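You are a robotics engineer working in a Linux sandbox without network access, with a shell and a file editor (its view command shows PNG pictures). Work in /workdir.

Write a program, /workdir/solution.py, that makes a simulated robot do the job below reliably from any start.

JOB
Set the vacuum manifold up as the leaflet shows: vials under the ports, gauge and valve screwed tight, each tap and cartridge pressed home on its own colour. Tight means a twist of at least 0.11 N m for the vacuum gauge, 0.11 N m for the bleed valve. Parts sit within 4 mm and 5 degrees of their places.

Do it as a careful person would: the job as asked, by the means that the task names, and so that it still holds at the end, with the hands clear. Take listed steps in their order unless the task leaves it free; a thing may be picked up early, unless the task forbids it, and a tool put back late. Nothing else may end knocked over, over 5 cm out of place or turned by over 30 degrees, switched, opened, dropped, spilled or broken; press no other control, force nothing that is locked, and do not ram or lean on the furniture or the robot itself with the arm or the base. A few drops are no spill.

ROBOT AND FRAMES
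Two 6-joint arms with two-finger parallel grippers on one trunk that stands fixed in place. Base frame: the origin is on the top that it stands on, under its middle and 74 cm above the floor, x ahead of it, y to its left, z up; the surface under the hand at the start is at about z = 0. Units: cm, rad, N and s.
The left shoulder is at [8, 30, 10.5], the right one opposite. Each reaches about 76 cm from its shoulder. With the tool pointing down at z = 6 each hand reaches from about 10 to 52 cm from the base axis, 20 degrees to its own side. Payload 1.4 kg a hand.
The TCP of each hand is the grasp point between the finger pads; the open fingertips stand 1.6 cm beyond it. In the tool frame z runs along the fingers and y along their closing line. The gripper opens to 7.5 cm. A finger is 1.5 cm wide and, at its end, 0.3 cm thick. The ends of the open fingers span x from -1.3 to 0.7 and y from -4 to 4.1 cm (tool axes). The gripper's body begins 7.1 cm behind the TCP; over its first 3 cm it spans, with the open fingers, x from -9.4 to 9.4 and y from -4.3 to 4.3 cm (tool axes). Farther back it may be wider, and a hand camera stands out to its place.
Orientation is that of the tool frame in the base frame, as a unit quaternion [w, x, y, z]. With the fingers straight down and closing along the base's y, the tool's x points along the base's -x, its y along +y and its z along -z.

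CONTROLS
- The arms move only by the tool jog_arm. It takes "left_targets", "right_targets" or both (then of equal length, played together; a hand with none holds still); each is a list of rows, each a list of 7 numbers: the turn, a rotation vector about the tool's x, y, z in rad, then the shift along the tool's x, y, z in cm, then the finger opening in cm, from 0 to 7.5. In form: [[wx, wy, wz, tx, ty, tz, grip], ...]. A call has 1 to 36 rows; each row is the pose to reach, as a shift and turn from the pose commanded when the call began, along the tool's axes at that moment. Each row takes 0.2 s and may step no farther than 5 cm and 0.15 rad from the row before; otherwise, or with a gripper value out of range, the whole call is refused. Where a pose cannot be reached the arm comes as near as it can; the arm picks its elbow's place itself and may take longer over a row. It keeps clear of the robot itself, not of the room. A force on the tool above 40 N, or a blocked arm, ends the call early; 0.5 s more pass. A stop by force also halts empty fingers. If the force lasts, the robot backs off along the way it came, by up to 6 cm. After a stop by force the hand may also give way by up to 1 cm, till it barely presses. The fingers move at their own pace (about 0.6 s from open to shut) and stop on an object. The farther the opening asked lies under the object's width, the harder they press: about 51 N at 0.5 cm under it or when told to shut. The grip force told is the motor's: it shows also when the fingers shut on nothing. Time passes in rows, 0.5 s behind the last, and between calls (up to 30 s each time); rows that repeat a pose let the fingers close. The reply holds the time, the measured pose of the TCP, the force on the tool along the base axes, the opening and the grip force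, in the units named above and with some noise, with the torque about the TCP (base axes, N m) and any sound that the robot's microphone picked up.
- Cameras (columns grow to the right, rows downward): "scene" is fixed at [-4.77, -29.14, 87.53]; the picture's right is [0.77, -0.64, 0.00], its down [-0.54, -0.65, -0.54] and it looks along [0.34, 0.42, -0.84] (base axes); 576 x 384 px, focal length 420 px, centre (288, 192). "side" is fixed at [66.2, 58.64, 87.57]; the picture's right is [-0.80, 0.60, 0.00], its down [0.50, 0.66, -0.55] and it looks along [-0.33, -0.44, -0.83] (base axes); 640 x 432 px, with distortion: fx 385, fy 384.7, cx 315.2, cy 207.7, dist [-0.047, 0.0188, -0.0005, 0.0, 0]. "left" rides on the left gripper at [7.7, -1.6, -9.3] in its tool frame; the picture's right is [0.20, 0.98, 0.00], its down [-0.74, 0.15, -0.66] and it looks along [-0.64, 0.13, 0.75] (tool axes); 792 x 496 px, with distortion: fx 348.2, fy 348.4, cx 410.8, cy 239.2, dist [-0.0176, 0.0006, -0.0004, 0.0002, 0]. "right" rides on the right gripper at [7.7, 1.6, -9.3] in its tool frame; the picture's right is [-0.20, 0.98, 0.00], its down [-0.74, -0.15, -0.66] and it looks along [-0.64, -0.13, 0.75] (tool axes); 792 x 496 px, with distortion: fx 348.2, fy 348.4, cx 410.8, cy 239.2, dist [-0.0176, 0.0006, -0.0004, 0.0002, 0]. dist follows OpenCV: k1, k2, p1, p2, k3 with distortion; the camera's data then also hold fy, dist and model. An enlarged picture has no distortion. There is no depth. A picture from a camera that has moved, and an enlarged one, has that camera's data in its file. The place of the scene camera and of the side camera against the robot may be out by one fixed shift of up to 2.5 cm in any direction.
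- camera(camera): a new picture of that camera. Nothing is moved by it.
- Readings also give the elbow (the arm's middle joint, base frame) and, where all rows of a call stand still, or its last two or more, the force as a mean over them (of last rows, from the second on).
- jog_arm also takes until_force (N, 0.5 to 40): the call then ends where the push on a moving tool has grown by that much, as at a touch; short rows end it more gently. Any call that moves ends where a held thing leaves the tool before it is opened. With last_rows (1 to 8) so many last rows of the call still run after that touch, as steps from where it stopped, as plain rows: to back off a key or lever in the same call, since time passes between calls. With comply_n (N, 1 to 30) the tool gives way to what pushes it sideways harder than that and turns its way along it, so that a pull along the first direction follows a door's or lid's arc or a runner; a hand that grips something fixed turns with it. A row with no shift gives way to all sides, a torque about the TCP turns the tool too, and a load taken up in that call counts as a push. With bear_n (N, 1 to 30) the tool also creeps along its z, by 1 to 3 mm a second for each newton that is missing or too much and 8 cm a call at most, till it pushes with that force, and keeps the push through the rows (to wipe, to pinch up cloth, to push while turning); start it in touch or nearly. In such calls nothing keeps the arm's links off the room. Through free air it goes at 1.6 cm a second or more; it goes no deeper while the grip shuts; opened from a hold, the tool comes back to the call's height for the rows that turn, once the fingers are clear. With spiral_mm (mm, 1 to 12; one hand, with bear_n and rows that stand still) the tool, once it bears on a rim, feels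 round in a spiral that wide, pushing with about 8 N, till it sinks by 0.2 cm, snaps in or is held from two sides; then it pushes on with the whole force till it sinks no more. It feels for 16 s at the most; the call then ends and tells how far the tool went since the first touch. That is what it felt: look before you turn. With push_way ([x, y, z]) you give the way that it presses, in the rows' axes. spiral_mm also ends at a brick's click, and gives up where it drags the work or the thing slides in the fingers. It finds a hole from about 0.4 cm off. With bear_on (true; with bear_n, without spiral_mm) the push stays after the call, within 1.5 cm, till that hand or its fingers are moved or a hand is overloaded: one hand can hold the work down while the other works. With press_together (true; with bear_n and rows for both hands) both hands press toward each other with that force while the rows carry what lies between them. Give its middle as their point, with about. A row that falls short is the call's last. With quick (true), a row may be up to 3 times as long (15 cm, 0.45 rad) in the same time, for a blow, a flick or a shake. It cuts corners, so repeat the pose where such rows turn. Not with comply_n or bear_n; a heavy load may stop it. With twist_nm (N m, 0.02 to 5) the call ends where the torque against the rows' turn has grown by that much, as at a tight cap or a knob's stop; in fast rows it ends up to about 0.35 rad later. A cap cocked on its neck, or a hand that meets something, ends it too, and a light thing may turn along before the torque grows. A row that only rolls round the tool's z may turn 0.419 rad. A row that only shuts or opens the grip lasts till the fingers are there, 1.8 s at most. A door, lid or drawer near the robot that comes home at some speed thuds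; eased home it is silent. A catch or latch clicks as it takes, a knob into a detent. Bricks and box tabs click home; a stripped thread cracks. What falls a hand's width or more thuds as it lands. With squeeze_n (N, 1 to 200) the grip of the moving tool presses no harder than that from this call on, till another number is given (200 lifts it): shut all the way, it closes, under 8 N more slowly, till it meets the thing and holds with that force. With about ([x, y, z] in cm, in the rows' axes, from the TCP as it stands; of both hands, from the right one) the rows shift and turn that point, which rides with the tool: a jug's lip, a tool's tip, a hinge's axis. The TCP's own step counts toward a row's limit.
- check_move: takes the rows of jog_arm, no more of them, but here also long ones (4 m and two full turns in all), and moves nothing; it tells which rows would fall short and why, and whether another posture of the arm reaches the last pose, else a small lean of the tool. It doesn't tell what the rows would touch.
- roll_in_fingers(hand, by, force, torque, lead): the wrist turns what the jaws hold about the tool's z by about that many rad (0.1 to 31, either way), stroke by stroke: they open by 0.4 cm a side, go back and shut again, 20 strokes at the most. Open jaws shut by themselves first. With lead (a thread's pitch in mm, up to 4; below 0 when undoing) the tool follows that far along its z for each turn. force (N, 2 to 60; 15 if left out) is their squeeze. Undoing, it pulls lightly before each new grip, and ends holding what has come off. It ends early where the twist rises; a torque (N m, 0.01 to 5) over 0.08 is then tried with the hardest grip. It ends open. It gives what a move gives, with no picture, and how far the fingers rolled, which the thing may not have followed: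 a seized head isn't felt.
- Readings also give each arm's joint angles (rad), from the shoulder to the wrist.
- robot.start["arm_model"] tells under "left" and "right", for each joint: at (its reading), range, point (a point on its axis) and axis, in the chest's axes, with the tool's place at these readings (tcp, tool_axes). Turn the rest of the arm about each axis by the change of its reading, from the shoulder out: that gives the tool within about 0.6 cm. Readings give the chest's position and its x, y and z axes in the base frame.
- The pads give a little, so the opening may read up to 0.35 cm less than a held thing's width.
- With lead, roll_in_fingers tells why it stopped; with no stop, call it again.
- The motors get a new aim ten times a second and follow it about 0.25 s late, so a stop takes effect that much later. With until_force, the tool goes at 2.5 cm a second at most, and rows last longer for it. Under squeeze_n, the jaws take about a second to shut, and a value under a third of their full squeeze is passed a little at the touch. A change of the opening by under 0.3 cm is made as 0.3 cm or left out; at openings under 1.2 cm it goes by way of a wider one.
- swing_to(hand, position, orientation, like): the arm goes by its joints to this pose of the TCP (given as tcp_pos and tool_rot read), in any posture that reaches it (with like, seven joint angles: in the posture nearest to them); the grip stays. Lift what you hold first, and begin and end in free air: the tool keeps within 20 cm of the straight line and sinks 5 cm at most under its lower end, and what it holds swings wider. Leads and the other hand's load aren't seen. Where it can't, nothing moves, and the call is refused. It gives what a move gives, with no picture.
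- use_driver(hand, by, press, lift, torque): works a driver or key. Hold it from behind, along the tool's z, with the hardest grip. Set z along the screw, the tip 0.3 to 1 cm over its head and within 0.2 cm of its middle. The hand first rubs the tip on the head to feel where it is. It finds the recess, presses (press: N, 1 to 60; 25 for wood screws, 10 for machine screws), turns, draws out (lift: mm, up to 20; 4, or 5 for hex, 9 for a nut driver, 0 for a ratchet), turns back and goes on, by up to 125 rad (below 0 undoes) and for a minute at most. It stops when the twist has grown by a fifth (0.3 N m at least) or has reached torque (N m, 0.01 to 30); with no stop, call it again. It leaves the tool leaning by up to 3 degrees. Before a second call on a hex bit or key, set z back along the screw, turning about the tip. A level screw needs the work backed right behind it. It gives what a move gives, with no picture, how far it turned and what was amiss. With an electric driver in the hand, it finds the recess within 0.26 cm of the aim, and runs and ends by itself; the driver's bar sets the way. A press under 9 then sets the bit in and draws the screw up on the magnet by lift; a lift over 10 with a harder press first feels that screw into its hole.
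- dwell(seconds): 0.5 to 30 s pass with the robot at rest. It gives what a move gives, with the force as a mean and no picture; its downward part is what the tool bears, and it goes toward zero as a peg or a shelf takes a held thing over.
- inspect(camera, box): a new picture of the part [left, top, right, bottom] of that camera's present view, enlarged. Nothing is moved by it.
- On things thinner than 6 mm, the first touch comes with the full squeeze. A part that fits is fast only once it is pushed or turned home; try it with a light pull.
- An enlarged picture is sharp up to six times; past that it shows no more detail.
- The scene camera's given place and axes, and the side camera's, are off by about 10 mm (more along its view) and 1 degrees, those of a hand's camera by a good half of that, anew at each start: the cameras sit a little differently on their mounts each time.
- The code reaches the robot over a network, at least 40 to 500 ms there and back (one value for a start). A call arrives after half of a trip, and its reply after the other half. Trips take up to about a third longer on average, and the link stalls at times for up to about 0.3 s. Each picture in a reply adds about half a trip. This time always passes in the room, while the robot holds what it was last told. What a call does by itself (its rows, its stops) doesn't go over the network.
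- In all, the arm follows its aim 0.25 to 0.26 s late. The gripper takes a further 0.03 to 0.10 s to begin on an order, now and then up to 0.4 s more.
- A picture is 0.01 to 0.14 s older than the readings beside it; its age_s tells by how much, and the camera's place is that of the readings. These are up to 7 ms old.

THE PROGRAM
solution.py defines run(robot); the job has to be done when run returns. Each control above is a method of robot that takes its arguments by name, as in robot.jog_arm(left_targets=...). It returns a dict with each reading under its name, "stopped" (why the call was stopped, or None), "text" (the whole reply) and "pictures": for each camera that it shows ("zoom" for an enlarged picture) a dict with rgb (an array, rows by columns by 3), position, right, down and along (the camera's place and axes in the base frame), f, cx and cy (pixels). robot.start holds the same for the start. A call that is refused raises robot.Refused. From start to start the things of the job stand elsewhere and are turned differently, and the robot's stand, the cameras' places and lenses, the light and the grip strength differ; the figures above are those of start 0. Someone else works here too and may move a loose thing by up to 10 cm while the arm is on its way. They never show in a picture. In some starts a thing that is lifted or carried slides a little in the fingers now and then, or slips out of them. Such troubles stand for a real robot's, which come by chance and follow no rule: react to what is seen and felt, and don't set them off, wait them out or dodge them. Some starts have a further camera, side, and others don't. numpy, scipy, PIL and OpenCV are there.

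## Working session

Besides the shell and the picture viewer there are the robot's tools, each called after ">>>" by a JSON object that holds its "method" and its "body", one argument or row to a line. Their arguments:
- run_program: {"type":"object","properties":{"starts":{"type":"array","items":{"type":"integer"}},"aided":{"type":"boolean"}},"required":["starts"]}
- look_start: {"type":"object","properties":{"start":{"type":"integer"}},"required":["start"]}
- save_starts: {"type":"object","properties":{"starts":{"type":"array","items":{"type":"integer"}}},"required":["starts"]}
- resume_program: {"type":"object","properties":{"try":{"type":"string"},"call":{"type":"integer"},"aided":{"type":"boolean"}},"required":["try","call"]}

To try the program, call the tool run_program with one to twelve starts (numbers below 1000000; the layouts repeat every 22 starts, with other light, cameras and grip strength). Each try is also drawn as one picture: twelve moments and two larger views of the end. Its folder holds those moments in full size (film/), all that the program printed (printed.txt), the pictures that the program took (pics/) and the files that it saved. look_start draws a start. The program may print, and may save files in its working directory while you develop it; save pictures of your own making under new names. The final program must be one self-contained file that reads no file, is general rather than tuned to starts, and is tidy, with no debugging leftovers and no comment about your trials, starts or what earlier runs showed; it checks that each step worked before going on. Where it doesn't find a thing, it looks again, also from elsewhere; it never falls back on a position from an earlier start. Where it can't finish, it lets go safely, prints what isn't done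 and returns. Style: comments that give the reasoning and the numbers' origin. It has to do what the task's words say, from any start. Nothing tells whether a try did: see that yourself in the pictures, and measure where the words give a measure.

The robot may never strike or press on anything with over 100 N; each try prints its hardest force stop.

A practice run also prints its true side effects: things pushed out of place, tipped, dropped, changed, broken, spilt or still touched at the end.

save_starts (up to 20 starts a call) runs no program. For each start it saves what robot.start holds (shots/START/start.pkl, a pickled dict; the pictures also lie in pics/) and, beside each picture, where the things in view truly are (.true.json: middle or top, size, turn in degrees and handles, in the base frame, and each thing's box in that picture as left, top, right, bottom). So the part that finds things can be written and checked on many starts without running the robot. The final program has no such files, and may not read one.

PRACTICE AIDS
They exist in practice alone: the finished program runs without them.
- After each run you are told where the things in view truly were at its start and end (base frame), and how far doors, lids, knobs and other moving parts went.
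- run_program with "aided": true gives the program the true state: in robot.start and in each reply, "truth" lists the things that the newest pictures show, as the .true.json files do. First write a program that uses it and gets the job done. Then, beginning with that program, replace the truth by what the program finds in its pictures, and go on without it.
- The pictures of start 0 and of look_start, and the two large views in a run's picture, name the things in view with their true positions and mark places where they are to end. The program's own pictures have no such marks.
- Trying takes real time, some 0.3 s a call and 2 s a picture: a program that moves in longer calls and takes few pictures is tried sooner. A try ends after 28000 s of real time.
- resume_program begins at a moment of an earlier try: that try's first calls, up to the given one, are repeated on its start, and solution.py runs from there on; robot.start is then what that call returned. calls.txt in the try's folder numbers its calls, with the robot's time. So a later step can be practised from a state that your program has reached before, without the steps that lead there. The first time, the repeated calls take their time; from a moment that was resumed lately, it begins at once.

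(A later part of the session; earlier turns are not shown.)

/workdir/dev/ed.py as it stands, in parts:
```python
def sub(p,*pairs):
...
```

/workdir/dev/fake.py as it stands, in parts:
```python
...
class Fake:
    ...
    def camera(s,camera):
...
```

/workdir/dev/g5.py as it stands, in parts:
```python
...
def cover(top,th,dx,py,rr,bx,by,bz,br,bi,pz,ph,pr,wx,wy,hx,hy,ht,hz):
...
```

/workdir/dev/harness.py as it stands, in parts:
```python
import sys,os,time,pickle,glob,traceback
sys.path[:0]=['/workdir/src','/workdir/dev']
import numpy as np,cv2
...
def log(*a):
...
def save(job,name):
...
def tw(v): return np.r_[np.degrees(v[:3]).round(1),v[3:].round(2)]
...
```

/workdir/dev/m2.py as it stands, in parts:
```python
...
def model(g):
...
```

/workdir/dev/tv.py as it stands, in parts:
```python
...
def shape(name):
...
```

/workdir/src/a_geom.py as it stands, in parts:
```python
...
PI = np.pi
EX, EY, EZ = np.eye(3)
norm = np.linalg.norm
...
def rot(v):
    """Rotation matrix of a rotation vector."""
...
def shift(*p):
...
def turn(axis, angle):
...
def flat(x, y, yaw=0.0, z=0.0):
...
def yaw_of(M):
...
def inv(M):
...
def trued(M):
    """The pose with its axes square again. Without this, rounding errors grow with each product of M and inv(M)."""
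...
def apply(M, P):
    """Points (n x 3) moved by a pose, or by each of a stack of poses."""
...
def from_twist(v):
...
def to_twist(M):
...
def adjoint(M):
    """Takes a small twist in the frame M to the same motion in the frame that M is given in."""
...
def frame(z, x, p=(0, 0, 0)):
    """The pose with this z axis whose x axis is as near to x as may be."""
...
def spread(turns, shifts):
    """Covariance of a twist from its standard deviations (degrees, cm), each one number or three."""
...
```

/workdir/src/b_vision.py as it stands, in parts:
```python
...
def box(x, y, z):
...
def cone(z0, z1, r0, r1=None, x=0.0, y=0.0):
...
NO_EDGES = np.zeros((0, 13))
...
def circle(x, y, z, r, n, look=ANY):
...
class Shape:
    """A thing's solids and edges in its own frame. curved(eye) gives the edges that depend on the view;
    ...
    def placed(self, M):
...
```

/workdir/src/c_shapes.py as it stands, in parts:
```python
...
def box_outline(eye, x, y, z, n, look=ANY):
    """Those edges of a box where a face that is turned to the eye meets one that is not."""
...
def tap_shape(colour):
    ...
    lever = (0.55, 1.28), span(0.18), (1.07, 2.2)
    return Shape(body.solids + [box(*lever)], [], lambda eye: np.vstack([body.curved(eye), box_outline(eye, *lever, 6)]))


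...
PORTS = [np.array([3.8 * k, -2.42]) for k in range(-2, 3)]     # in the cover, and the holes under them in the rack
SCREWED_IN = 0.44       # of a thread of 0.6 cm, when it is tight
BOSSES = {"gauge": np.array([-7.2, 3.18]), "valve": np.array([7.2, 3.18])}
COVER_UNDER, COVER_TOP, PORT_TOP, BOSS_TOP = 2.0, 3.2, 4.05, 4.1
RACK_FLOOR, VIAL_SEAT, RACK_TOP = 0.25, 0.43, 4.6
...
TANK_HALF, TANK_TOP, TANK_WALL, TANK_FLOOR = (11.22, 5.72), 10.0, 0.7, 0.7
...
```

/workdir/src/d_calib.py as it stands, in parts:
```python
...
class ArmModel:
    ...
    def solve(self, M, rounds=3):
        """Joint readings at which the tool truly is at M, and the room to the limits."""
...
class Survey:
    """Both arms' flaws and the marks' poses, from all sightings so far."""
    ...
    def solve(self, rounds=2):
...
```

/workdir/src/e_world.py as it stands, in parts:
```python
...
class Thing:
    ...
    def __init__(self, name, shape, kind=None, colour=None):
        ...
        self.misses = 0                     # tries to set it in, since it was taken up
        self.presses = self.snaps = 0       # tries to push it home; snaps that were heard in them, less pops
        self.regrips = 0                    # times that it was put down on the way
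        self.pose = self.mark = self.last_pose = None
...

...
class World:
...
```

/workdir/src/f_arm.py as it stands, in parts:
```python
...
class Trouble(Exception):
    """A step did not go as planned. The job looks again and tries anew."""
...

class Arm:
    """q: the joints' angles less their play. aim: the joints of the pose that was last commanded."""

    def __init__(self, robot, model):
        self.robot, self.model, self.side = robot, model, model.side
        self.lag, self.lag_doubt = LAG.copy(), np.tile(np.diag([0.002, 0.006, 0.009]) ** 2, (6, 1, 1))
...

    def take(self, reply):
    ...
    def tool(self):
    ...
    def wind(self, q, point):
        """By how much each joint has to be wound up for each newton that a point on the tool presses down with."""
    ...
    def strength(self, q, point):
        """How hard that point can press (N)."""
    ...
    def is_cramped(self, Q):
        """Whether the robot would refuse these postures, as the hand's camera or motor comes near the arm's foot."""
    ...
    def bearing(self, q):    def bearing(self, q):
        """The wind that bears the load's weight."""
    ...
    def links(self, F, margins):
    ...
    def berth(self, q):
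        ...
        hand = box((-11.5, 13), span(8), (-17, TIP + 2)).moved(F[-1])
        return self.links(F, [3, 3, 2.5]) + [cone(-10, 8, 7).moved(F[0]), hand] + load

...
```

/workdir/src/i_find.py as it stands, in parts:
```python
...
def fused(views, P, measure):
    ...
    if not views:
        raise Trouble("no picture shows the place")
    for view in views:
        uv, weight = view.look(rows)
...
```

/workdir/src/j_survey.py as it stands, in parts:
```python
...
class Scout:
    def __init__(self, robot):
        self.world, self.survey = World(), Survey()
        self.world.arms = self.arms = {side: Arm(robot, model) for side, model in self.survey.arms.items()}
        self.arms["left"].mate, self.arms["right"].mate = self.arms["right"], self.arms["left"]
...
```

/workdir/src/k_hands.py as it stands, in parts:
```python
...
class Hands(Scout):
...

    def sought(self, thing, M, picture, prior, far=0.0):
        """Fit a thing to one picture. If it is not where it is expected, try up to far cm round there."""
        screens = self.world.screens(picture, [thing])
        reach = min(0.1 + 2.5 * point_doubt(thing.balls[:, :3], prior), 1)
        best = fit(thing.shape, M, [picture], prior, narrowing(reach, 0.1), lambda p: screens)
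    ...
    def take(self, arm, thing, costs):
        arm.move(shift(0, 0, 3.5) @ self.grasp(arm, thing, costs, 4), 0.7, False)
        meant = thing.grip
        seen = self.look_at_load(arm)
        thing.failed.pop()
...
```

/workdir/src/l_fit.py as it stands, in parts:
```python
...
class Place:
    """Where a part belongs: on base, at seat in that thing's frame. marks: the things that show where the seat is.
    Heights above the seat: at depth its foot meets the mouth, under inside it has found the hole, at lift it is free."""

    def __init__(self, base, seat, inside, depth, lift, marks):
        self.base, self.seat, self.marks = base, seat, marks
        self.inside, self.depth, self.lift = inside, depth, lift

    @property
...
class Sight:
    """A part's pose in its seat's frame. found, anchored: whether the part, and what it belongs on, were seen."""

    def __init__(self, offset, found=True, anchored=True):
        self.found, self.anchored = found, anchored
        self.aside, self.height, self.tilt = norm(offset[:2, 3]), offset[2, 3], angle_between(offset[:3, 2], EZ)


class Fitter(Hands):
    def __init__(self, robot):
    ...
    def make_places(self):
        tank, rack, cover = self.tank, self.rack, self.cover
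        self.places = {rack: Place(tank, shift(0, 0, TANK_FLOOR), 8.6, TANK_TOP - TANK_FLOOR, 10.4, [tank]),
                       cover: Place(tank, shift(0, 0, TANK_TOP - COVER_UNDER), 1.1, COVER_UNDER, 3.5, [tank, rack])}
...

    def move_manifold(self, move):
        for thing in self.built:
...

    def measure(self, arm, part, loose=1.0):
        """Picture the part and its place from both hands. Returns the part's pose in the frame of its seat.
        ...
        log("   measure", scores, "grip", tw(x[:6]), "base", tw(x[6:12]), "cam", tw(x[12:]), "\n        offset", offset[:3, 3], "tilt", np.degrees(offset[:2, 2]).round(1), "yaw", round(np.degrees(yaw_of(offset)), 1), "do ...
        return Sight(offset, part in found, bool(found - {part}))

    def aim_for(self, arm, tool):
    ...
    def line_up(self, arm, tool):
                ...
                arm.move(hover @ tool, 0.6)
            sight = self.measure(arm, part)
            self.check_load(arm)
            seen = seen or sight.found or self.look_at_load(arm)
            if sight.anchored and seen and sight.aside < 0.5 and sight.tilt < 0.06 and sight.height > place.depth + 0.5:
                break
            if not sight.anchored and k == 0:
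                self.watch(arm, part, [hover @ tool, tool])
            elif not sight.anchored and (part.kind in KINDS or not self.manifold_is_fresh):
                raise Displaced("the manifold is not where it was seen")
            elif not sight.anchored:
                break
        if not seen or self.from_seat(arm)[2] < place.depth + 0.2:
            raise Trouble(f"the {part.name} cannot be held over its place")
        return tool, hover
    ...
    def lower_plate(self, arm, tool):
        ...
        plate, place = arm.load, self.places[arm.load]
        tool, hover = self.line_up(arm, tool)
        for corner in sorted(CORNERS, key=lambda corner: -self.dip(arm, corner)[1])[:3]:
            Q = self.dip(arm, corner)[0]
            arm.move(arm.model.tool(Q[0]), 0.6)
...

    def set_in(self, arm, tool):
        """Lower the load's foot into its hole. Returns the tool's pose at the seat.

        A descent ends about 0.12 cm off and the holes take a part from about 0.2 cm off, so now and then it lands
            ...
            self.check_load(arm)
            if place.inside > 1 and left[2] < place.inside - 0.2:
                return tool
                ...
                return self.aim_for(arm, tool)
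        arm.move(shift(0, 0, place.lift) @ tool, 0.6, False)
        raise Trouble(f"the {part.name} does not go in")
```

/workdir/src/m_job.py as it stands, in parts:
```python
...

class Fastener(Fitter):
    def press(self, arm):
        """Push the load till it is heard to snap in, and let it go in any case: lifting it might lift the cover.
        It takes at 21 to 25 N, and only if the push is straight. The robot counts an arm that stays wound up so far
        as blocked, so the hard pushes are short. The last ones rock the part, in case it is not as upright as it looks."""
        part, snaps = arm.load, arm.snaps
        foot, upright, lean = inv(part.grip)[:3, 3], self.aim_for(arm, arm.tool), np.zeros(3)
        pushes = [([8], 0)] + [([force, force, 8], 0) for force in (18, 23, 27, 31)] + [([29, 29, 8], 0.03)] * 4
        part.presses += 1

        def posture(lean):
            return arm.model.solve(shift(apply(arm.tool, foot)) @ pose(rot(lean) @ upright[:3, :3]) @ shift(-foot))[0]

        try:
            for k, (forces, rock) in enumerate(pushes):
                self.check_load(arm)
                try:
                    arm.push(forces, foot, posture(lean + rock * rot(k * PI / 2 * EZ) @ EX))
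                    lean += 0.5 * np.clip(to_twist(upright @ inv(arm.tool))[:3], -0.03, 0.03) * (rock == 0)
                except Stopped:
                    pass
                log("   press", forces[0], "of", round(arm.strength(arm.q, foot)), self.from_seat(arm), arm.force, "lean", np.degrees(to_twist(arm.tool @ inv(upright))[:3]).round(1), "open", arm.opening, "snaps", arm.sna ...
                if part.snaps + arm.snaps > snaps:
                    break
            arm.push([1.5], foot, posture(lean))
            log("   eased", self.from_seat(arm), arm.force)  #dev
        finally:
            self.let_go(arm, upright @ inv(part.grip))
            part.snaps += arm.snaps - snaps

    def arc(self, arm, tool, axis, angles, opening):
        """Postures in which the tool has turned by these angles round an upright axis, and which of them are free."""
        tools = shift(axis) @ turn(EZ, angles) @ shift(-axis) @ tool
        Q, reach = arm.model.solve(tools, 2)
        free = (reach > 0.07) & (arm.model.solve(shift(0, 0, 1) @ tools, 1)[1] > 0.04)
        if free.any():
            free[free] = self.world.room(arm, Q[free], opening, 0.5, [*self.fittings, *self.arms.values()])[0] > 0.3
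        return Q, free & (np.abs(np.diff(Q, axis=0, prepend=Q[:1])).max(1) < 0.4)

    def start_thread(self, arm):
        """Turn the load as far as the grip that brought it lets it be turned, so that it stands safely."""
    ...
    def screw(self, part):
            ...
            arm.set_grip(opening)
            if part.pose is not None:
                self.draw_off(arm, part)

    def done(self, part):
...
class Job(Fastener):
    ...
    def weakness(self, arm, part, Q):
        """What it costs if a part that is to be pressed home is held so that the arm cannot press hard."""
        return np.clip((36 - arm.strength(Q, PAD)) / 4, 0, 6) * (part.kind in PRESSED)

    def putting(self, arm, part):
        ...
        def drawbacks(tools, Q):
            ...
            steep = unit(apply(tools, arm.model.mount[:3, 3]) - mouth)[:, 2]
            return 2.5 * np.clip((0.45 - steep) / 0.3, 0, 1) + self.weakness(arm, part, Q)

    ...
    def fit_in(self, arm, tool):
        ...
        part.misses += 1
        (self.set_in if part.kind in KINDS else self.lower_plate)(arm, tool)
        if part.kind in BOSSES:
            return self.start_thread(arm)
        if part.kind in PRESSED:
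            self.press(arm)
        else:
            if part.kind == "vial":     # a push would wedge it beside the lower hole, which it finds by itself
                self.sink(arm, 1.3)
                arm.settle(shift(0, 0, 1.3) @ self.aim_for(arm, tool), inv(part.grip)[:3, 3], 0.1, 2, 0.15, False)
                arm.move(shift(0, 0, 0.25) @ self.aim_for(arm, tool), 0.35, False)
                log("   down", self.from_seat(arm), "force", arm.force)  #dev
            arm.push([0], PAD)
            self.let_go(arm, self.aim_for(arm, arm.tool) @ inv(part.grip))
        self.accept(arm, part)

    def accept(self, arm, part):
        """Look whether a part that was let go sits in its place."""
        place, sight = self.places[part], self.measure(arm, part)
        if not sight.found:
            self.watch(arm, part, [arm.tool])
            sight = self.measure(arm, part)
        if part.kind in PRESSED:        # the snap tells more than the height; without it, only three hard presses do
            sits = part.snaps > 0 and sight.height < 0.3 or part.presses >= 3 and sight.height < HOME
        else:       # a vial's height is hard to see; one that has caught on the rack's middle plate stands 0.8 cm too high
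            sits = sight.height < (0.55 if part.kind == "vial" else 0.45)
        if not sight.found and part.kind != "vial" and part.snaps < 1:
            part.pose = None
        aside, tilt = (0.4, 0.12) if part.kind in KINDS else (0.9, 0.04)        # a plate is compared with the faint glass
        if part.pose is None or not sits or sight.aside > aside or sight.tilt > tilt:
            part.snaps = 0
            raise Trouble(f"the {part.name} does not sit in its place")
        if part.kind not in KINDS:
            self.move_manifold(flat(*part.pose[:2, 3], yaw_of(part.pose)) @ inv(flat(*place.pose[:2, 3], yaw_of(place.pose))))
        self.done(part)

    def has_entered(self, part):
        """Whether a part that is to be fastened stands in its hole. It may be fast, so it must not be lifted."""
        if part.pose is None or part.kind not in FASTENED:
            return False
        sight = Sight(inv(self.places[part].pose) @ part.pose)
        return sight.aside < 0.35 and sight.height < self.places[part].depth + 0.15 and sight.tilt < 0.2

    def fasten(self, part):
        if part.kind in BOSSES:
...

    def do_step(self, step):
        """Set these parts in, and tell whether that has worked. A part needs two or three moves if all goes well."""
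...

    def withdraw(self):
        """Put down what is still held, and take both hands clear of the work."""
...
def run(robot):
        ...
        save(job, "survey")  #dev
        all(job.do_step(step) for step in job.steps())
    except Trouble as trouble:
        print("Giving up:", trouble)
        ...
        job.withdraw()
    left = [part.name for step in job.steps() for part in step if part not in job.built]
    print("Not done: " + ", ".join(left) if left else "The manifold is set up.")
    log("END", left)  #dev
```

```bash
cd /workdir/src; cat > /tmp/e1.py <<'E'
import sys; sys.path.insert(0,'/workdir/dev')
from ed import sub
sub('i_find.py',('''        raise Trouble("no picture shows the place")
''','''        return np.zeros(P.shape[:-1] + (len(PAINTS),))
'''))
sub('f_arm.py',('''self.links(F, [3, 3, 2.5]) + [cone(-10, 8, 7)''','''self.links(F, [4, 3, 2.5]) + [cone(-10, 8, 9)'''))
sub('c_shapes.py',
('''    return Shape(body.solids + [box(*lever)], [], lambda eye: np.vstack([body.curved(eye), box_outline(eye, *lever, 6)]))
''','''    funnel = circle(0, 0, 3.58, 0.41, 14)

    def curved(eye):
        steep = eye[2] - 3.58 > 0.7 * norm(eye[:2])
        return np.vstack([body.curved(eye), box_outline(eye, *lever, 6), funnel if steep else NO_EDGES])

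    return Shape(body.solids + [box(*lever)], [], curved)
'''))
sub('l_fit.py',
(('''class Fitter(Hands):''','''class Fitter(Hands):'''),'''# Three twists are unknown: of a part in the jaws, of the manifold, and of the watcher's camera against the holder's.
# x: their mean. P: their covariance. scores: of the fits that have gone into it, by thing and camera.
Belief = collections.namedtuple("Belief", "x P scores")


class Fitter(Hands):'''),
(('''    def measure(self, arm, part, loose=1.0):''','''        return Sight(offset, part in found, bool(found - {part}))
'''),'''    def believe(self, belief, arm, part, M, thing, picture, far=0.0, pivot=0.0):
        """Narrow a belief down by the fit of one thing to one picture, as a Kalman filter does.
        M: where the part was thought to be. pivot: start the fit as if the part had turned so far between the pads."""
        (x, P, scores), place = belief, self.places[part]
        start = M if thing is part else thing.pose
        J, to_thing = np.zeros((6, 18)), adjoint(inv(start) @ place.pose)
        J[:, :6] = np.eye(6) * (thing is part)
        J[:, 6:12], J[:, 12:] = to_thing * (thing is not part), to_thing * (picture.side != arm.side)
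        expected = start @ from_twist(J @ x)
        # One picture is not to be believed beyond the shapes' own errors: 1 % in depth, 0.015 cm across.
        aim = middle_of(part, M) if thing is part else apply(place.pose, EZ * place.depth)
        ray = aim - picture.pose[:3, 3]
        noise = spread(0.7 if thing.kind in KINDS else 0.15, [0.015, 0.015, 0.008 * norm(ray)])
        S = J @ P @ J.T + covariance_in(start, frame(ray, [0.3, 0.5, 0.1], aim), noise)
        covers = part.holder is arm and thing is not part and part.kind != "vial"
        guess = expected @ part.grip @ shift(PAD) @ turn(EY, pivot) @ shift(-PAD) @ inv(part.grip) if pivot else expected
        result = self.sought(thing, guess, picture, S, far, part.shape.placed(M @ from_twist(x[:6])) * covers)
        change = to_twist(inv(expected) @ result.pose)
        surprise = change @ np.linalg.solve(S, change)
        # The farther a fit lies from what was expected, the better it has to be.
        if result.score < 0.3 + min(surprise / 80, 0.2) or result.seen <= 12:
            return belief
        gain = P @ J.T @ np.linalg.inv(S)
        P = P - gain @ (S - np.linalg.inv(np.linalg.inv(S) + result.info)) @ gain.T
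        return Belief(x + gain @ change, P, {**scores, (thing, picture.side): result.score})

    def measure(self, arm, part, loose=1.0):
        """Picture the part and its place from both hands, and tell how it stands against its seat."""
        place, held = self.places[part], part.holder is arm
        seat, mouth = place.pose, apply(place.pose, EZ * place.depth)
        M = arm.tool @ inv(part.grip) if held else part.pose
        if part.kind in KINDS:
            view = np.array([mouth, middle_of(part, M), M[:3, 3]])
            own, other = self.close_up(arm, view, 2.5), self.close_up(arm.mate, view, 3.5)
        else:
            own, other = self.eyes.take(arm), self.eyes.take(arm.mate, mouth, 13)
        M = arm.model.tool(own.q) @ inv(part.grip) if held else M
        P = np.zeros((18, 18))
        P[:6, :6] = covariance_in(np.eye(4), part.grip, IN_JAWS * loose) if held else spread(3, [0.1, 0.1, 0.3])
        P[6:12, 6:12], P[12:, 12:] = spread([0.4, 0.4, 1], [0.25, 0.25, 0.15]) * loose, spread(0.4, 0.25)
        marked = Belief(np.zeros(18), P, {})
        for picture, mark in itertools.product((own, other), place.marks):
            marked = self.believe(marked, arm, part, M, mark, picture, 1.5 * (mark is place.marks[0]))

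        def with_part(belief, first, second, *search):
            return self.believe(self.believe(belief, arm, part, M, part, first, *search), arm, part, M, part, second)

        def scores(belief):
            return [belief.scores.get((part, picture.side), 0) for picture in (own, other)]

        best = with_part(marked, own, other)
        # A camera that looks along a part can be taken in. Then the watcher is asked first, with a wider search.
        P = marked.P.copy()
        P[:6, :6] *= 2.5 / loose
        for pivot in (0, 0.15, -0.15, 0.3, -0.3)[:5 if held else 1]:
            if part.kind in KINDS and min(scores(best)) < 0.55:
                again = with_part(marked._replace(P=P), other, own, 1.0, pivot)
                best = again if sum(scores(again)) > sum(scores(best)) + 0.12 else best
        x = best.x
        self.move_manifold(seat @ from_twist(x[6:12]) @ inv(seat))
        if held:
            part.grip = trued(inv(from_twist(x[:6])) @ part.grip)
        else:
            part.pose = M @ from_twist(x[:6])
        offset = inv(place.pose) @ M @ from_twist(x[:6])
        log("   measure", "part", np.array(scores(best)), *(f"{m.kind} {np.array([best.scores.get((m, p.side), 0) for p in (own, other)])}" for m in place.marks), "grip", tw(x[:6]), "base", tw(x[6:12]), "cam", tw(x[12:]), "\\n        offset", offset[:3, 3], "tilt", np.degrees(offset[:2, 2]).round(1), "yaw", round(np.degrees(yaw_of(offset)), 1))  #dev
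        return Sight(offset, {thing for thing, _ in best.scores} - {part}, *scores(best))
'''),
(('''    """A part's pose in its seat's frame. found''','''        self.found, self.anchored = found, anchored
'''),'''    """A part's pose in its seat's frame, the marks that were seen, and how well each of the two cameras showed it."""

    def __init__(self, offset, marks=(), own=0.0, watcher=0.0):
        self.marks, self.found, self.sure = marks, max(own, watcher) > 0, watcher > 0.45 or own > 0.7
'''),
)
sub('k_hands.py',
('''    def sought(self, thing, M, picture, prior, far=0.0):''','''    def sought(self, thing, M, picture, prior, far=0.0, in_front=()):'''),
('''        screens = self.world.screens(picture, [thing])
        reach = min(0.1''','''        screens = [*self.world.screens(picture, [thing]), *in_front]
        reach = min(0.1'''))
E
python /tmp/e1.py; sed -i 's/sight\.anchored/sight.marks/g' l_fit.py m_job.py; grep -n "anchored" *.py; cat ../dev/fake.py | head -50
```

```text
l_fit.py:40:        self.found, self.anchored = found, anchored
from harness import *
from j_survey import *
import f_arm
class Fake:
    """kinematics only; pictures are the start's"""
    class Refused(Exception): pass
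    def __init__(s,n):
        s.start=pickle.load(open(f'/workdir/shots/{n}/start.pkl','rb')); s.now={k:v for k,v in s.start.items() if k!='pictures'}; s.now['stopped']=None; s.now['text']=''; s.M={}; s.rows=0
    def put(s,side,M):
        s.M[side]=M; q,room=inverse(side,M); assert room>-.12,(q,room); old=joints_of(side,s.now[side+'_joint angles']); q=np.clip(np.clip(old,q-LAG[:,0],q+LAG[:,0]),Q_LOW,Q_HIGH); s.now[side+'_joint angles']=reading_of(side,q); return dict(s.now)
    def swing_to(s,hand,position,orientation,like): return s.put(hand,pose(Rotation.from_quat(np.roll(orientation,-1)).as_matrix(),position))
    def jog_arm(s,**k):
        side='left' if 'left_targets' in k else 'right'; R=np.array(k[side+'_targets']); s.rows+=len(R); s.now['clock']+=.2*len(R)+.5; s.now[side+'_opening']=R[-1,6]; M=s.M[side]; return [s.put(side,M@from_twist(r[:6])) for r in R[-4:]][-1]
    def camera(s,camera):
        C=forward(camera,joints_of(camera,s.now[camera+'_joint angles']))@MOUNTS[camera]; return dict(pictures={camera:dict(s.start['pictures'][camera],position=C[:3,3],right=C[:3,0],down=C[:3,1],along=C[:3,2])})
```

```bash
cd /workdir/src; cat ../dev/ed.py; diff ../old/src015/f_arm.py f_arm.py | grep -v "^<" | head -90; sed -n 30,52p l_fit.py; grep -n "return Sight" -A3 l_fit.py; grep -n "def reach" -A22 j_survey.py
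```

```text
def sub(p,*pairs):
    p='/workdir/src/'+p; s=open(p).read()
    for a,b in pairs:
        if isinstance(a,tuple):
            i=s.index(a[0]); j=s.index(a[1],i) if a[1] else len(s); s=s[:i]+b+s[j:]
        else:
            assert s.count(a)==1,(p,a,s.count(a)); s=s.replace(a,b)
    open(p,'w').write(s)
41c41,42
---
>         self.mate = None                    # the other arm
>         self.snaps = self.pops = 0          # how often a push fit was heard to take, and to come out, as this arm moved
54a56,62
> 
>     def note(self, reply):
>         """Take in the reply to a move. A stop sets the commanded pose of both arms to the measured one."""
>         for arm in (self, self.mate):
>             if reply["stopped"]:
>                 arm.aim, arm.adrift = joints_of(arm.side, reply[arm.side + "_joint angles"]), True
>             arm.take(reply)
56c64
---
>         self.snaps, self.pops = self.snaps + heard.count("snap"), self.pops + heard.count("pop")
75c83,89
---
>     def is_cramped(self, Q):
>         """Whether the robot would refuse these postures, as the hand's camera or motor comes near the arm's foot."""
>         camera, motor = np.moveaxis(apply(forward(self.side, Q), [[9, -2 * SIDES[self.side], -11], [-4.4, 0, -10]]), -2, 0)
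>         foot = cone(0, 12, 1e-3, x=6, y=30 * SIDES[self.side])
>         return (foot.gap(camera) < 9) | (foot.gap(motor) < 13.6)
> 
>     def bearing(self, q):    def bearing(self, q):
100c114
---
>         return self.links(F, [4, 3, 2.5]) + [cone(-10, 8, 9).moved(F[0]), hand] + load
105c119
---
>         M, self.aim, self.adrift = forward(self.side, q), q, False
107c121
---
>             self.note(self.robot.swing_to(hand=self.side, position=M[:3, 3].tolist(), like=reading_of(self.side, q),
110c124
---
>             self.aim = self.read
119a134
>         self.note(reply)
121,126c136,138
---
>         self.adrift |= bool(short)
>         if reply["stopped"] or short and (float(short[1]) > 0.3 or float(short[2]) > 0.04):
>             self.aim = self.read
127a140
> or short[0]}")
201a215
>             self.adrift |= free and norm(self.miss(M, point)) > 0.45      # the command cannot be where it is thought to be
218c232,236
---
>         for _ in range(2):      # a stop halts the fingers too
>             if self.adrift:
>                 self.anchor()
>             with contextlib.suppress(Stopped):
>                 return self.jog(np.zeros((2, 6)), self.aim, **({} if squeeze is None else {"squeeze_n": squeeze}))
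    @property
    def pose(self):
        return self.base.pose @ self.seat


class Sight:
    """A part's pose in its seat's frame, the marks that were seen, and how well each of the two cameras showed it."""

    def __init__(self, offset, marks=(), own=0.0, watcher=0.0):
        self.marks, self.found, self.sure = marks, max(own, watcher) > 0, watcher > 0.45 or own > 0.7
        self.found, self.anchored = found, anchored
        self.aside, self.height, self.tilt = norm(offset[:2, 3]), offset[2, 3], angle_between(offset[:3, 2], EZ)


# Three twists are unknown: of a part in the jaws, of the manifold, and of the watcher's camera against the holder's.
# x: their mean. P: their covariance. scores: of the fits that have gone into it, by thing and camera.
Belief = collections.namedtuple("Belief", "x P scores")


class Fitter(Hands):class Fitter(Hands):
    def __init__(self, robot):
        super().__init__(robot)
        self.built, self.manifold_is_fresh = [self.tank], False
157:        return Sight(offset, {thing for thing, _ in best.scores} - {part}, *scores(best))
158:        return Sight(offset, part in found, bool(found - {part}))
159-
160-    def aim_for(self, arm, tool):
161-        """The tool pose that puts the load on its seat. A round part keeps the turn that it has at the pose tool."""
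40:    def reach(self, arm, M, opening=None):
41-        """Travel to a tool pose. The other arm makes way if it has to."""
42-        def gap():
43-            return self.world.room(arm, arm.model.solve(M)[0][None], arm.grip, 2, self.world.things.values())[0]
44-
45-        if arm.mate.load is None and gap() < 2:
46-            self.park(arm.mate)
47-        for last in (False, True):
48-            try:
49-                if gap() < -0.5:
50-                    raise NoWay(f"the {arm.mate.side} arm is in the way")
51-                return travel(self.world, arm, M, opening)
52-            except NoWay:
53-                if last or arm.mate.load is not None:
54-                    raise
55-                self.park(arm.mate)
56-
57-    def go            travel(self.world, arm, M, opening)
58-
59-    def go(self, arm, q, opening=7.5):
60-        """Take an arm to a posture, and tell whether it has got there."""
61-        try:
62-            travel(self.world, arm, arm.model.tool(q), opening)
```

```bash
cd /workdir/src; cat > /tmp/e1.py <<'E'
import sys; sys.path.insert(0,'/workdir/dev')
from ed import sub
sub('f_arm.py',('''    def bearing(self, q):    def bearing(self, q):''','''    def bearing(self, q):'''),
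('''            self.aim = self.read
        self.aim, self.adrift = q, False
''','''            self.aim = self.read
'''),('''or short[0]}")
or short[0]}")
''','''or short[0]}")
'''),
('''class Arm:
''','''class Sounds:
    """How often a push fit was heard to take, and where the moving hand was each time that one came out."""

    def __init__(self):
        self.snaps, self.pops = 0, []


class Arm:
'''),
('''    def __init__(self, robot, model):
        self.robot, self.model, self.side = robot, model, model.side''','''    def __init__(self, robot, model, sounds):
        self.robot, self.model, self.side, self.sounds = robot, model, model.side, sounds'''),
('''        self.snaps = self.pops = 0          # how often a push fit was heard to take, and to come out, as this arm moved
''',''),
('''        self.snaps, self.pops = self.snaps + heard.count("snap"), self.pops + heard.count("pop")
''','''        self.sounds.snaps += heard.count("snap")
        self.sounds.pops += [self.tool[:3, 3]] * heard.count("pop")
'''))
sub('j_survey.py',('''    def go            travel(self.world, arm, M, opening)

''',''),
('''        self.world, self.survey = World(), Survey()
        self.world.arms = self.arms = {side: Arm(robot, model) for''','''        self.world, self.survey, self.sounds = World(), Survey(), Sounds()
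        self.world.arms = self.arms = {side: Arm(robot, model, self.sounds) for'''))
sub('e_world.py',('''        self.presses = self.snaps = 0       # tries to push it home; snaps that were heard in them, less pops
''','''        self.presses = self.snaps = 0       # tries to push it home, and the snaps that were heard in them
        self.cleared = 0                    # so many pops had been heard when it was last pushed with full force
'''))
sub('k_hands.py',('''        meant = thing.grip
''','''        meant, thing.snaps = thing.grip, 0
'''))
sub('l_fit.py',('''        self.found, self.anchored = found, anchored
''',''),('''class Fitter(Hands):class Fitter(Hands):''','class Fitter(Hands):'),
('''        return Sight(offset, part in found, bool(found - {part}))
''',''),
('''    Heights above the seat: at depth its foot meets the mouth, under inside it has found the hole, at lift it is free."""

    def __init__(self, base, seat, inside, depth, lift, marks):
        self.base, self.seat, self.marks = base, seat, marks
        self.inside, self.depth, self.lift = inside, depth, lift
''','''    Heights above the seat: at depth its foot meets the mouth, and at lift it is free. Lower than inside, and no farther
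    aside than play, it has found the hole."""

    def __init__(self, base, seat, inside, play, depth, lift, marks):
        self.base, self.seat, self.marks = base, seat, marks
        self.inside, self.play, self.depth, self.lift = inside, play, depth, lift
'''),
(('''        self.places = {rack: Place''','''    def move_manifold'''),'''        self.places = {rack: Place(tank, shift(0, 0, TANK_FLOOR), 8.6, 0.9, TANK_TOP - TANK_FLOOR, 10.4, [tank]),
                       cover: Place(tank, shift(0, 0, TANK_TOP - COVER_UNDER), 1.1, 0.9, COVER_UNDER, 3.5, [tank, rack])}
        for vial, tap, cartridge, port in zip(self.vials, self.taps, self.cartridges, PORTS):
            self.places[vial] = Place(rack, shift(*port, VIAL_SEAT), 3.5, 0.45, RACK_TOP - VIAL_SEAT, 9.5, [rack])
            self.places[tap] = Place(cover, flat(*port, -PI / 2, PORT_TOP - 0.63), 0.42, 0.25, 0.63, 2.1, [cover])
            # A cartridge is so tight that a light touch leaves it in the tap's funnel, which is 0.23 cm wider than its tip.
            self.places[cartridge] = Place(tap, shift(0, 0, 3.58 - 0.85), 0.95, 0.19, 0.85, 2.3, [cover, tap])
        for fitting in self.fittings:       # a thread sinks in so little that its place has to tell
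            self.places[fitting] = Place(cover, shift(*BOSSES[fitting.kind], BOSS_TOP - SCREWED_IN), 0.52, 0.2, 0.56, 2.1, [cover])

'''),
('''    def set_in(self, arm, tool):
        """Lower the load's foot into its hole. Returns the tool's pose at the seat.
''','''    def pecks(self, arm, tool):
        """Lower the load's foot into its hole, and yield when it is there. If that is not the end, try again.
'''),
('''        tool, hover = self.line_up(arm, tool)
        drift = np.zeros(3)
''','''        pops, drift = len(self.sounds.pops), np.zeros(3)
        tool, hover = self.line_up(arm, tool)
'''),
(('''            if place.inside > 1 and left[2]''','''        arm.move(shift(0, 0, place.lift) @ tool, 0.6, False)'''),'''            if part.kind == "vial" and left[2] < place.inside - 0.2:        # it cannot be so low outside its hole
                yield
            sight = self.measure(arm, part, 0.5)
            if len(self.sounds.pops) > pops:
                break
            # Where the cameras cannot see the part well, only the last tries are left to chance.
            if sight.height < place.inside and sight.aside < place.play and (sight.sure or k > 3):
                yield
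'''))
sub('m_job.py',
(('''class Fastener(Fitter):''','''    def arc(self'''),'''class Fastener(Fitter):
    unheard = 0         # snaps that are missing although everything has been pressed again

    def unlatched(self):
        """How many of the taps and cartridges that count as set are not, going by the snaps and the pops."""
        return sum(t.kind in PRESSED for t in self.built) - self.sounds.snaps + len(self.sounds.pops) - self.unheard

    def has_snapped(self, part):
        """Its own snap was heard, and not that of the tap under it, taking again."""
        return part.snaps > 0 and self.unlatched() < 0

    def press(self, arm):
        """Push the load till it snaps in. Tell whether it is in its hole; then it is let go, or it might lift the cover.

        It takes at 18 to 25 N, and only if the push is straight. The robot counts an arm that stays wound up so far
        as blocked, so the hard pushes are short. The last ones rock the part, in case it is not as upright as it looks."""
        part, is_in = arm.load, True
        foot, upright, lean = inv(part.grip)[:3, 3], self.aim_for(arm, arm.tool), np.zeros(3)
        pushes = [([8], 0)] + [([force, force, 8], 0) for force in (18, 23, 27, 31)] + [([29, 29, 8], 0.03)] * 4
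        part.presses += 1

        def posture(lean):
            return arm.model.solve(shift(apply(arm.tool, foot)) @ pose(rot(lean) @ upright[:3, :3]) @ shift(-foot))[0]

        try:
            for k, (forces, rock) in enumerate(pushes):
                on_rim = k > 3 and self.from_seat(arm)[2] > 0.55
                if self.has_snapped(part) or on_rim or rock and part.snaps:
                    break
                self.check_load(arm)
                snaps = self.sounds.snaps
                with contextlib.suppress(Stopped):
                    arm.push(forces, foot, posture(lean + rock * rot(k * PI / 2 * EZ) @ EX))
                    lean += 0.5 * np.clip(to_twist(upright @ inv(arm.tool))[:3], -0.03, 0.03) * (rock == 0)
                part.snaps += self.sounds.snaps - snaps
                part.cleared = len(self.sounds.pops) if k > 3 else part.cleared
                log("   press", forces[0], "of", round(arm.strength(arm.q, foot)), self.from_seat(arm), arm.force, "lean", np.degrees(to_twist(arm.tool @ inv(upright))[:3]).round(1), "open", arm.opening, "snaps", part.snaps)  #dev
            with contextlib.suppress(Stopped):
                arm.push([1.5], foot, posture(lean))
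            log("   eased", self.from_seat(arm), arm.force)  #dev
            if not self.has_snapped(part):
                sight = self.measure(arm, part)
                is_in = sight.aside < 0.3 and sight.height < 0.5
                part.snaps *= is_in
        finally:
            if is_in:
                self.let_go(arm, upright @ inv(part.grip))
        return is_in

    def review(self):
        """If a push fit has come out, have one stack after the other pressed again, the nearest to the sound first."""
        bases, pops = [self.places[t].base for t in self.built if t is not self.tank], self.sounds.pops
        suspects = [t for t in self.built if t.kind in PRESSED and t not in bases and t.cleared < len(pops)]
        if self.unlatched() > 0 and suspects:
            self.built.remove(min(suspects, key=lambda t: norm(t.pose[:2, 3] - pops[-1][:2])))
            log("SUSPECT", [t.name for t in suspects if t not in self.built])  #dev
        elif self.unlatched() > 0:
            self.unheard += self.unlatched()

'''),
('''        return np.clip((36 - arm.strength(Q, PAD)) / 4, 0, 6) * (part.kind in PRESSED)
''','''        if part.kind not in PRESSED:
            return 0
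        return np.clip((36 - arm.strength(Q, PAD)) / 4, 0, 6) + 4 * arm.is_cramped(Q + arm.sag_of(Q) + 26 * arm.wind(Q, PAD))
'''.replace(' + arm.sag_of(Q)','')),
('''            return 2.5 * np.clip((0.45 - steep) / 0.3, 0, 1) + self''','''            return np.interp(steep, [0, 0.15, 0.45], [6 if part.kind in KINDS else 2.5, 2.5, 0]) + self'''),
(('''        (self.set_in if part.kind''','''    def has_entered'''),'''        if part.kind in PRESSED:
            any(self.press(arm) for _ in self.pecks(arm, tool))
            return self.accept(arm, part)
        if part.kind in KINDS:
            next(self.pecks(arm, tool))
        else:
            self.lower_plate(arm, tool)
        if part.kind in BOSSES:
            return self.start_thread(arm)
        if part.kind == "vial":     # a push would wedge it beside the lower hole, which it finds by itself
            self.sink(arm, 1.3)
            arm.settle(shift(0, 0, 1.3) @ self.aim_for(arm, tool), inv(part.grip)[:3, 3], 0.1, 2, 0.15, False)
            arm.move(shift(0, 0, 0.25) @ self.aim_for(arm, tool), 0.35, False)
            log("   down", self.from_seat(arm), "force", arm.force)  #dev
        arm.push([0], PAD)
        self.let_go(arm, self.aim_for(arm, arm.tool) @ inv(part.grip))
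        self.accept(arm, part)

    def accept(self, arm, part):
        """Look whether a part that was let go sits in its place."""
        place, sight = self.places[part], self.measure(arm, part)
        if self.has_snapped(part):      # that tells more than the pictures
            return self.done(part)
        if not sight.found:
            self.watch(arm, part, [arm.tool])
            sight = self.measure(arm, part)
        if part.kind in PRESSED:        # without a snap, it takes three hard presses to be sure
            sits = sight.height < 0.3 if part.snaps else part.presses >= 3 and sight.height < HOME
        else:       # a vial's height is hard to see; one that has caught on the rack's middle plate stands 0.8 cm too high
            sits = sight.height < (0.55 if part.kind == "vial" else 0.45)
        if not sight.found and part.kind != "vial":
            part.pose = None
        aside, tilt = (0.4, 0.12) if part.kind in KINDS else (0.9, 0.04)        # a plate is compared with the faint glass
        if part.pose is None or not sits or sight.aside > aside or sight.tilt > tilt:
            raise Trouble(f"the {part.name} does not sit in its place")
        if part.kind not in KINDS:
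            self.move_manifold(flat(*part.pose[:2, 3], yaw_of(part.pose)) @ inv(flat(*place.pose[:2, 3], yaw_of(place.pose))))
        self.done(part)

'''),
('''        return sight.aside < 0.35 and sight.height < self.places[part].depth + 0.15 and sight.tilt < 0.2
''','''        return self.has_snapped(part) or sight.aside < 0.35 and sight.height < self.places[part].depth + 0.15 and sight.tilt < 0.2
'''),
('''        self.measure(arm, part)
        self.press(arm)
        self.accept(arm, part)
''','''        self.measure(arm, part)
        if self.press(arm):
            self.accept(arm, part)

    def examine(self, part):
        """Look closely at a part that was found near its place, to tell whether it stands in it."""
        if part.kind in FASTENED and self.places[part].base in self.built \\
                and norm(part.pose[:3, 3] - self.places[part].pose[:3, 3]) < 1.5:
            for arm in self.arms.values():
                self.watch(arm, part, [arm.tool])
            for _ in range(2):
                self.measure(self.nearest(part.pose[:3, 3]), part)
'''),
('''            if part.pose is not None:
                return
        raise Trouble(f"the {part.name} was not found")''','''            if part.pose is not None:
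                return self.examine(part)
        raise Trouble(f"the {part.name} was not found")'''),
(('''    def do_step(self, step):''','''    def withdraw'''),'''    def left(self):
        """What is still to be set in, step by step."""
        return [parts for step in self.steps() if (parts := [part for part in step if part not in self.built])]

    def work(self):
        """Go on till all is done, or till 24 moves running have set nothing more in. A part needs two or three."""
        trouble, most, idle = None, 0, 0
        while self.left() and idle < 24:
            if STATE["clock"] > STATE["until"]:  #dev
                break  #dev
            try:
                save(self, f"s{STATE['calls']}")  #dev
                self.recover(trouble)
                trouble = None
                self.advance(self.left()[0])
            except (Trouble, ValueError, IndexError) as error:      # the latter two from a fit that has broken down
                log("TROUBLE", error if isinstance(error, Trouble) else traceback.format_exc())  #dev
                trouble = error
            self.review()
            most, idle = max(most, len(self.built)), 0 if len(self.built) > most else idle + 1

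'''),
('''        all(job.do_step(step) for step in job.steps())
''','''        job.work()
'''),
('''    left = [part.name for step in job.steps() for part in step if part not in job.built]
''','''    left = [part.name for parts in job.left() for part in parts]
'''))
E
python /tmp/e1.py; python -c "
import sys; sys.path[:0]=['/workdir/src','/workdir/dev']; import m_job"; grep -n "def pecks" -A34 l_fit.py | cut -c1-150
```

```text
247:    def pecks(self, arm, tool):
248-        """Lower the load's foot into its hole, and yield when it is there. If that is not the end, try again.
249-
250-        A descent ends about 0.12 cm off and the holes take a part from about 0.2 cm off, so now and then it lands
251-        on the rim. That does no harm: the cameras tell where it has landed, and it is lifted and lowered again."""
252-        part, place = arm.load, self.places[arm.load]
253-        pops, drift = len(self.sounds.pops), np.zeros(3)
254-        tool, hover = self.line_up(arm, tool)
255-        for k in range(8):
256-            tool, foot = self.aim_for(arm, tool), inv(part.grip)[:3, 3]
257-            # Should the cameras be wrong alike each time, later tries feel round the aim.
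258-            aim = shift(0.2 * (k > 2) * np.array([np.cos(2.4 * k), np.sin(2.4 * k), 0]) - drift) @ tool
259-            if k:
260-                arm.move(hover @ aim, 0.6, False)
261-            start = arm.settle(hover @ aim, foot, 0.08, 4, 0.15)
262-            arm.move(shift(0, 0, place.inside - 0.8) @ aim, 0.35, False)
263-            drift += 0.4 * (arm.miss(aim, foot) - start - drift) * [1, 1, 0]
264-            left = self.from_seat(arm)
265-            log("   peck", k, "start", start, "left", left, "force", arm.force)  #dev
266-            self.check_load(arm)
267-            if part.kind == "vial" and left[2] < place.inside - 0.2:        # it cannot be so low outside its hole
268-                yield
269-            sight = self.measure(arm, part, 0.5)
270-            if len(self.sounds.pops) > pops:
271-                break
272-            # Where the cameras cannot see the part well, only the last tries are left to chance.
273-            if sight.height < place.inside and sight.aside < place.play and (sight.sure or k > 3):
274-                yield
275-        arm.move(shift(0, 0, place.lift) @ tool, 0.6, False)
276-        raise Trouble(f"the {part.name} does not go in")
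```

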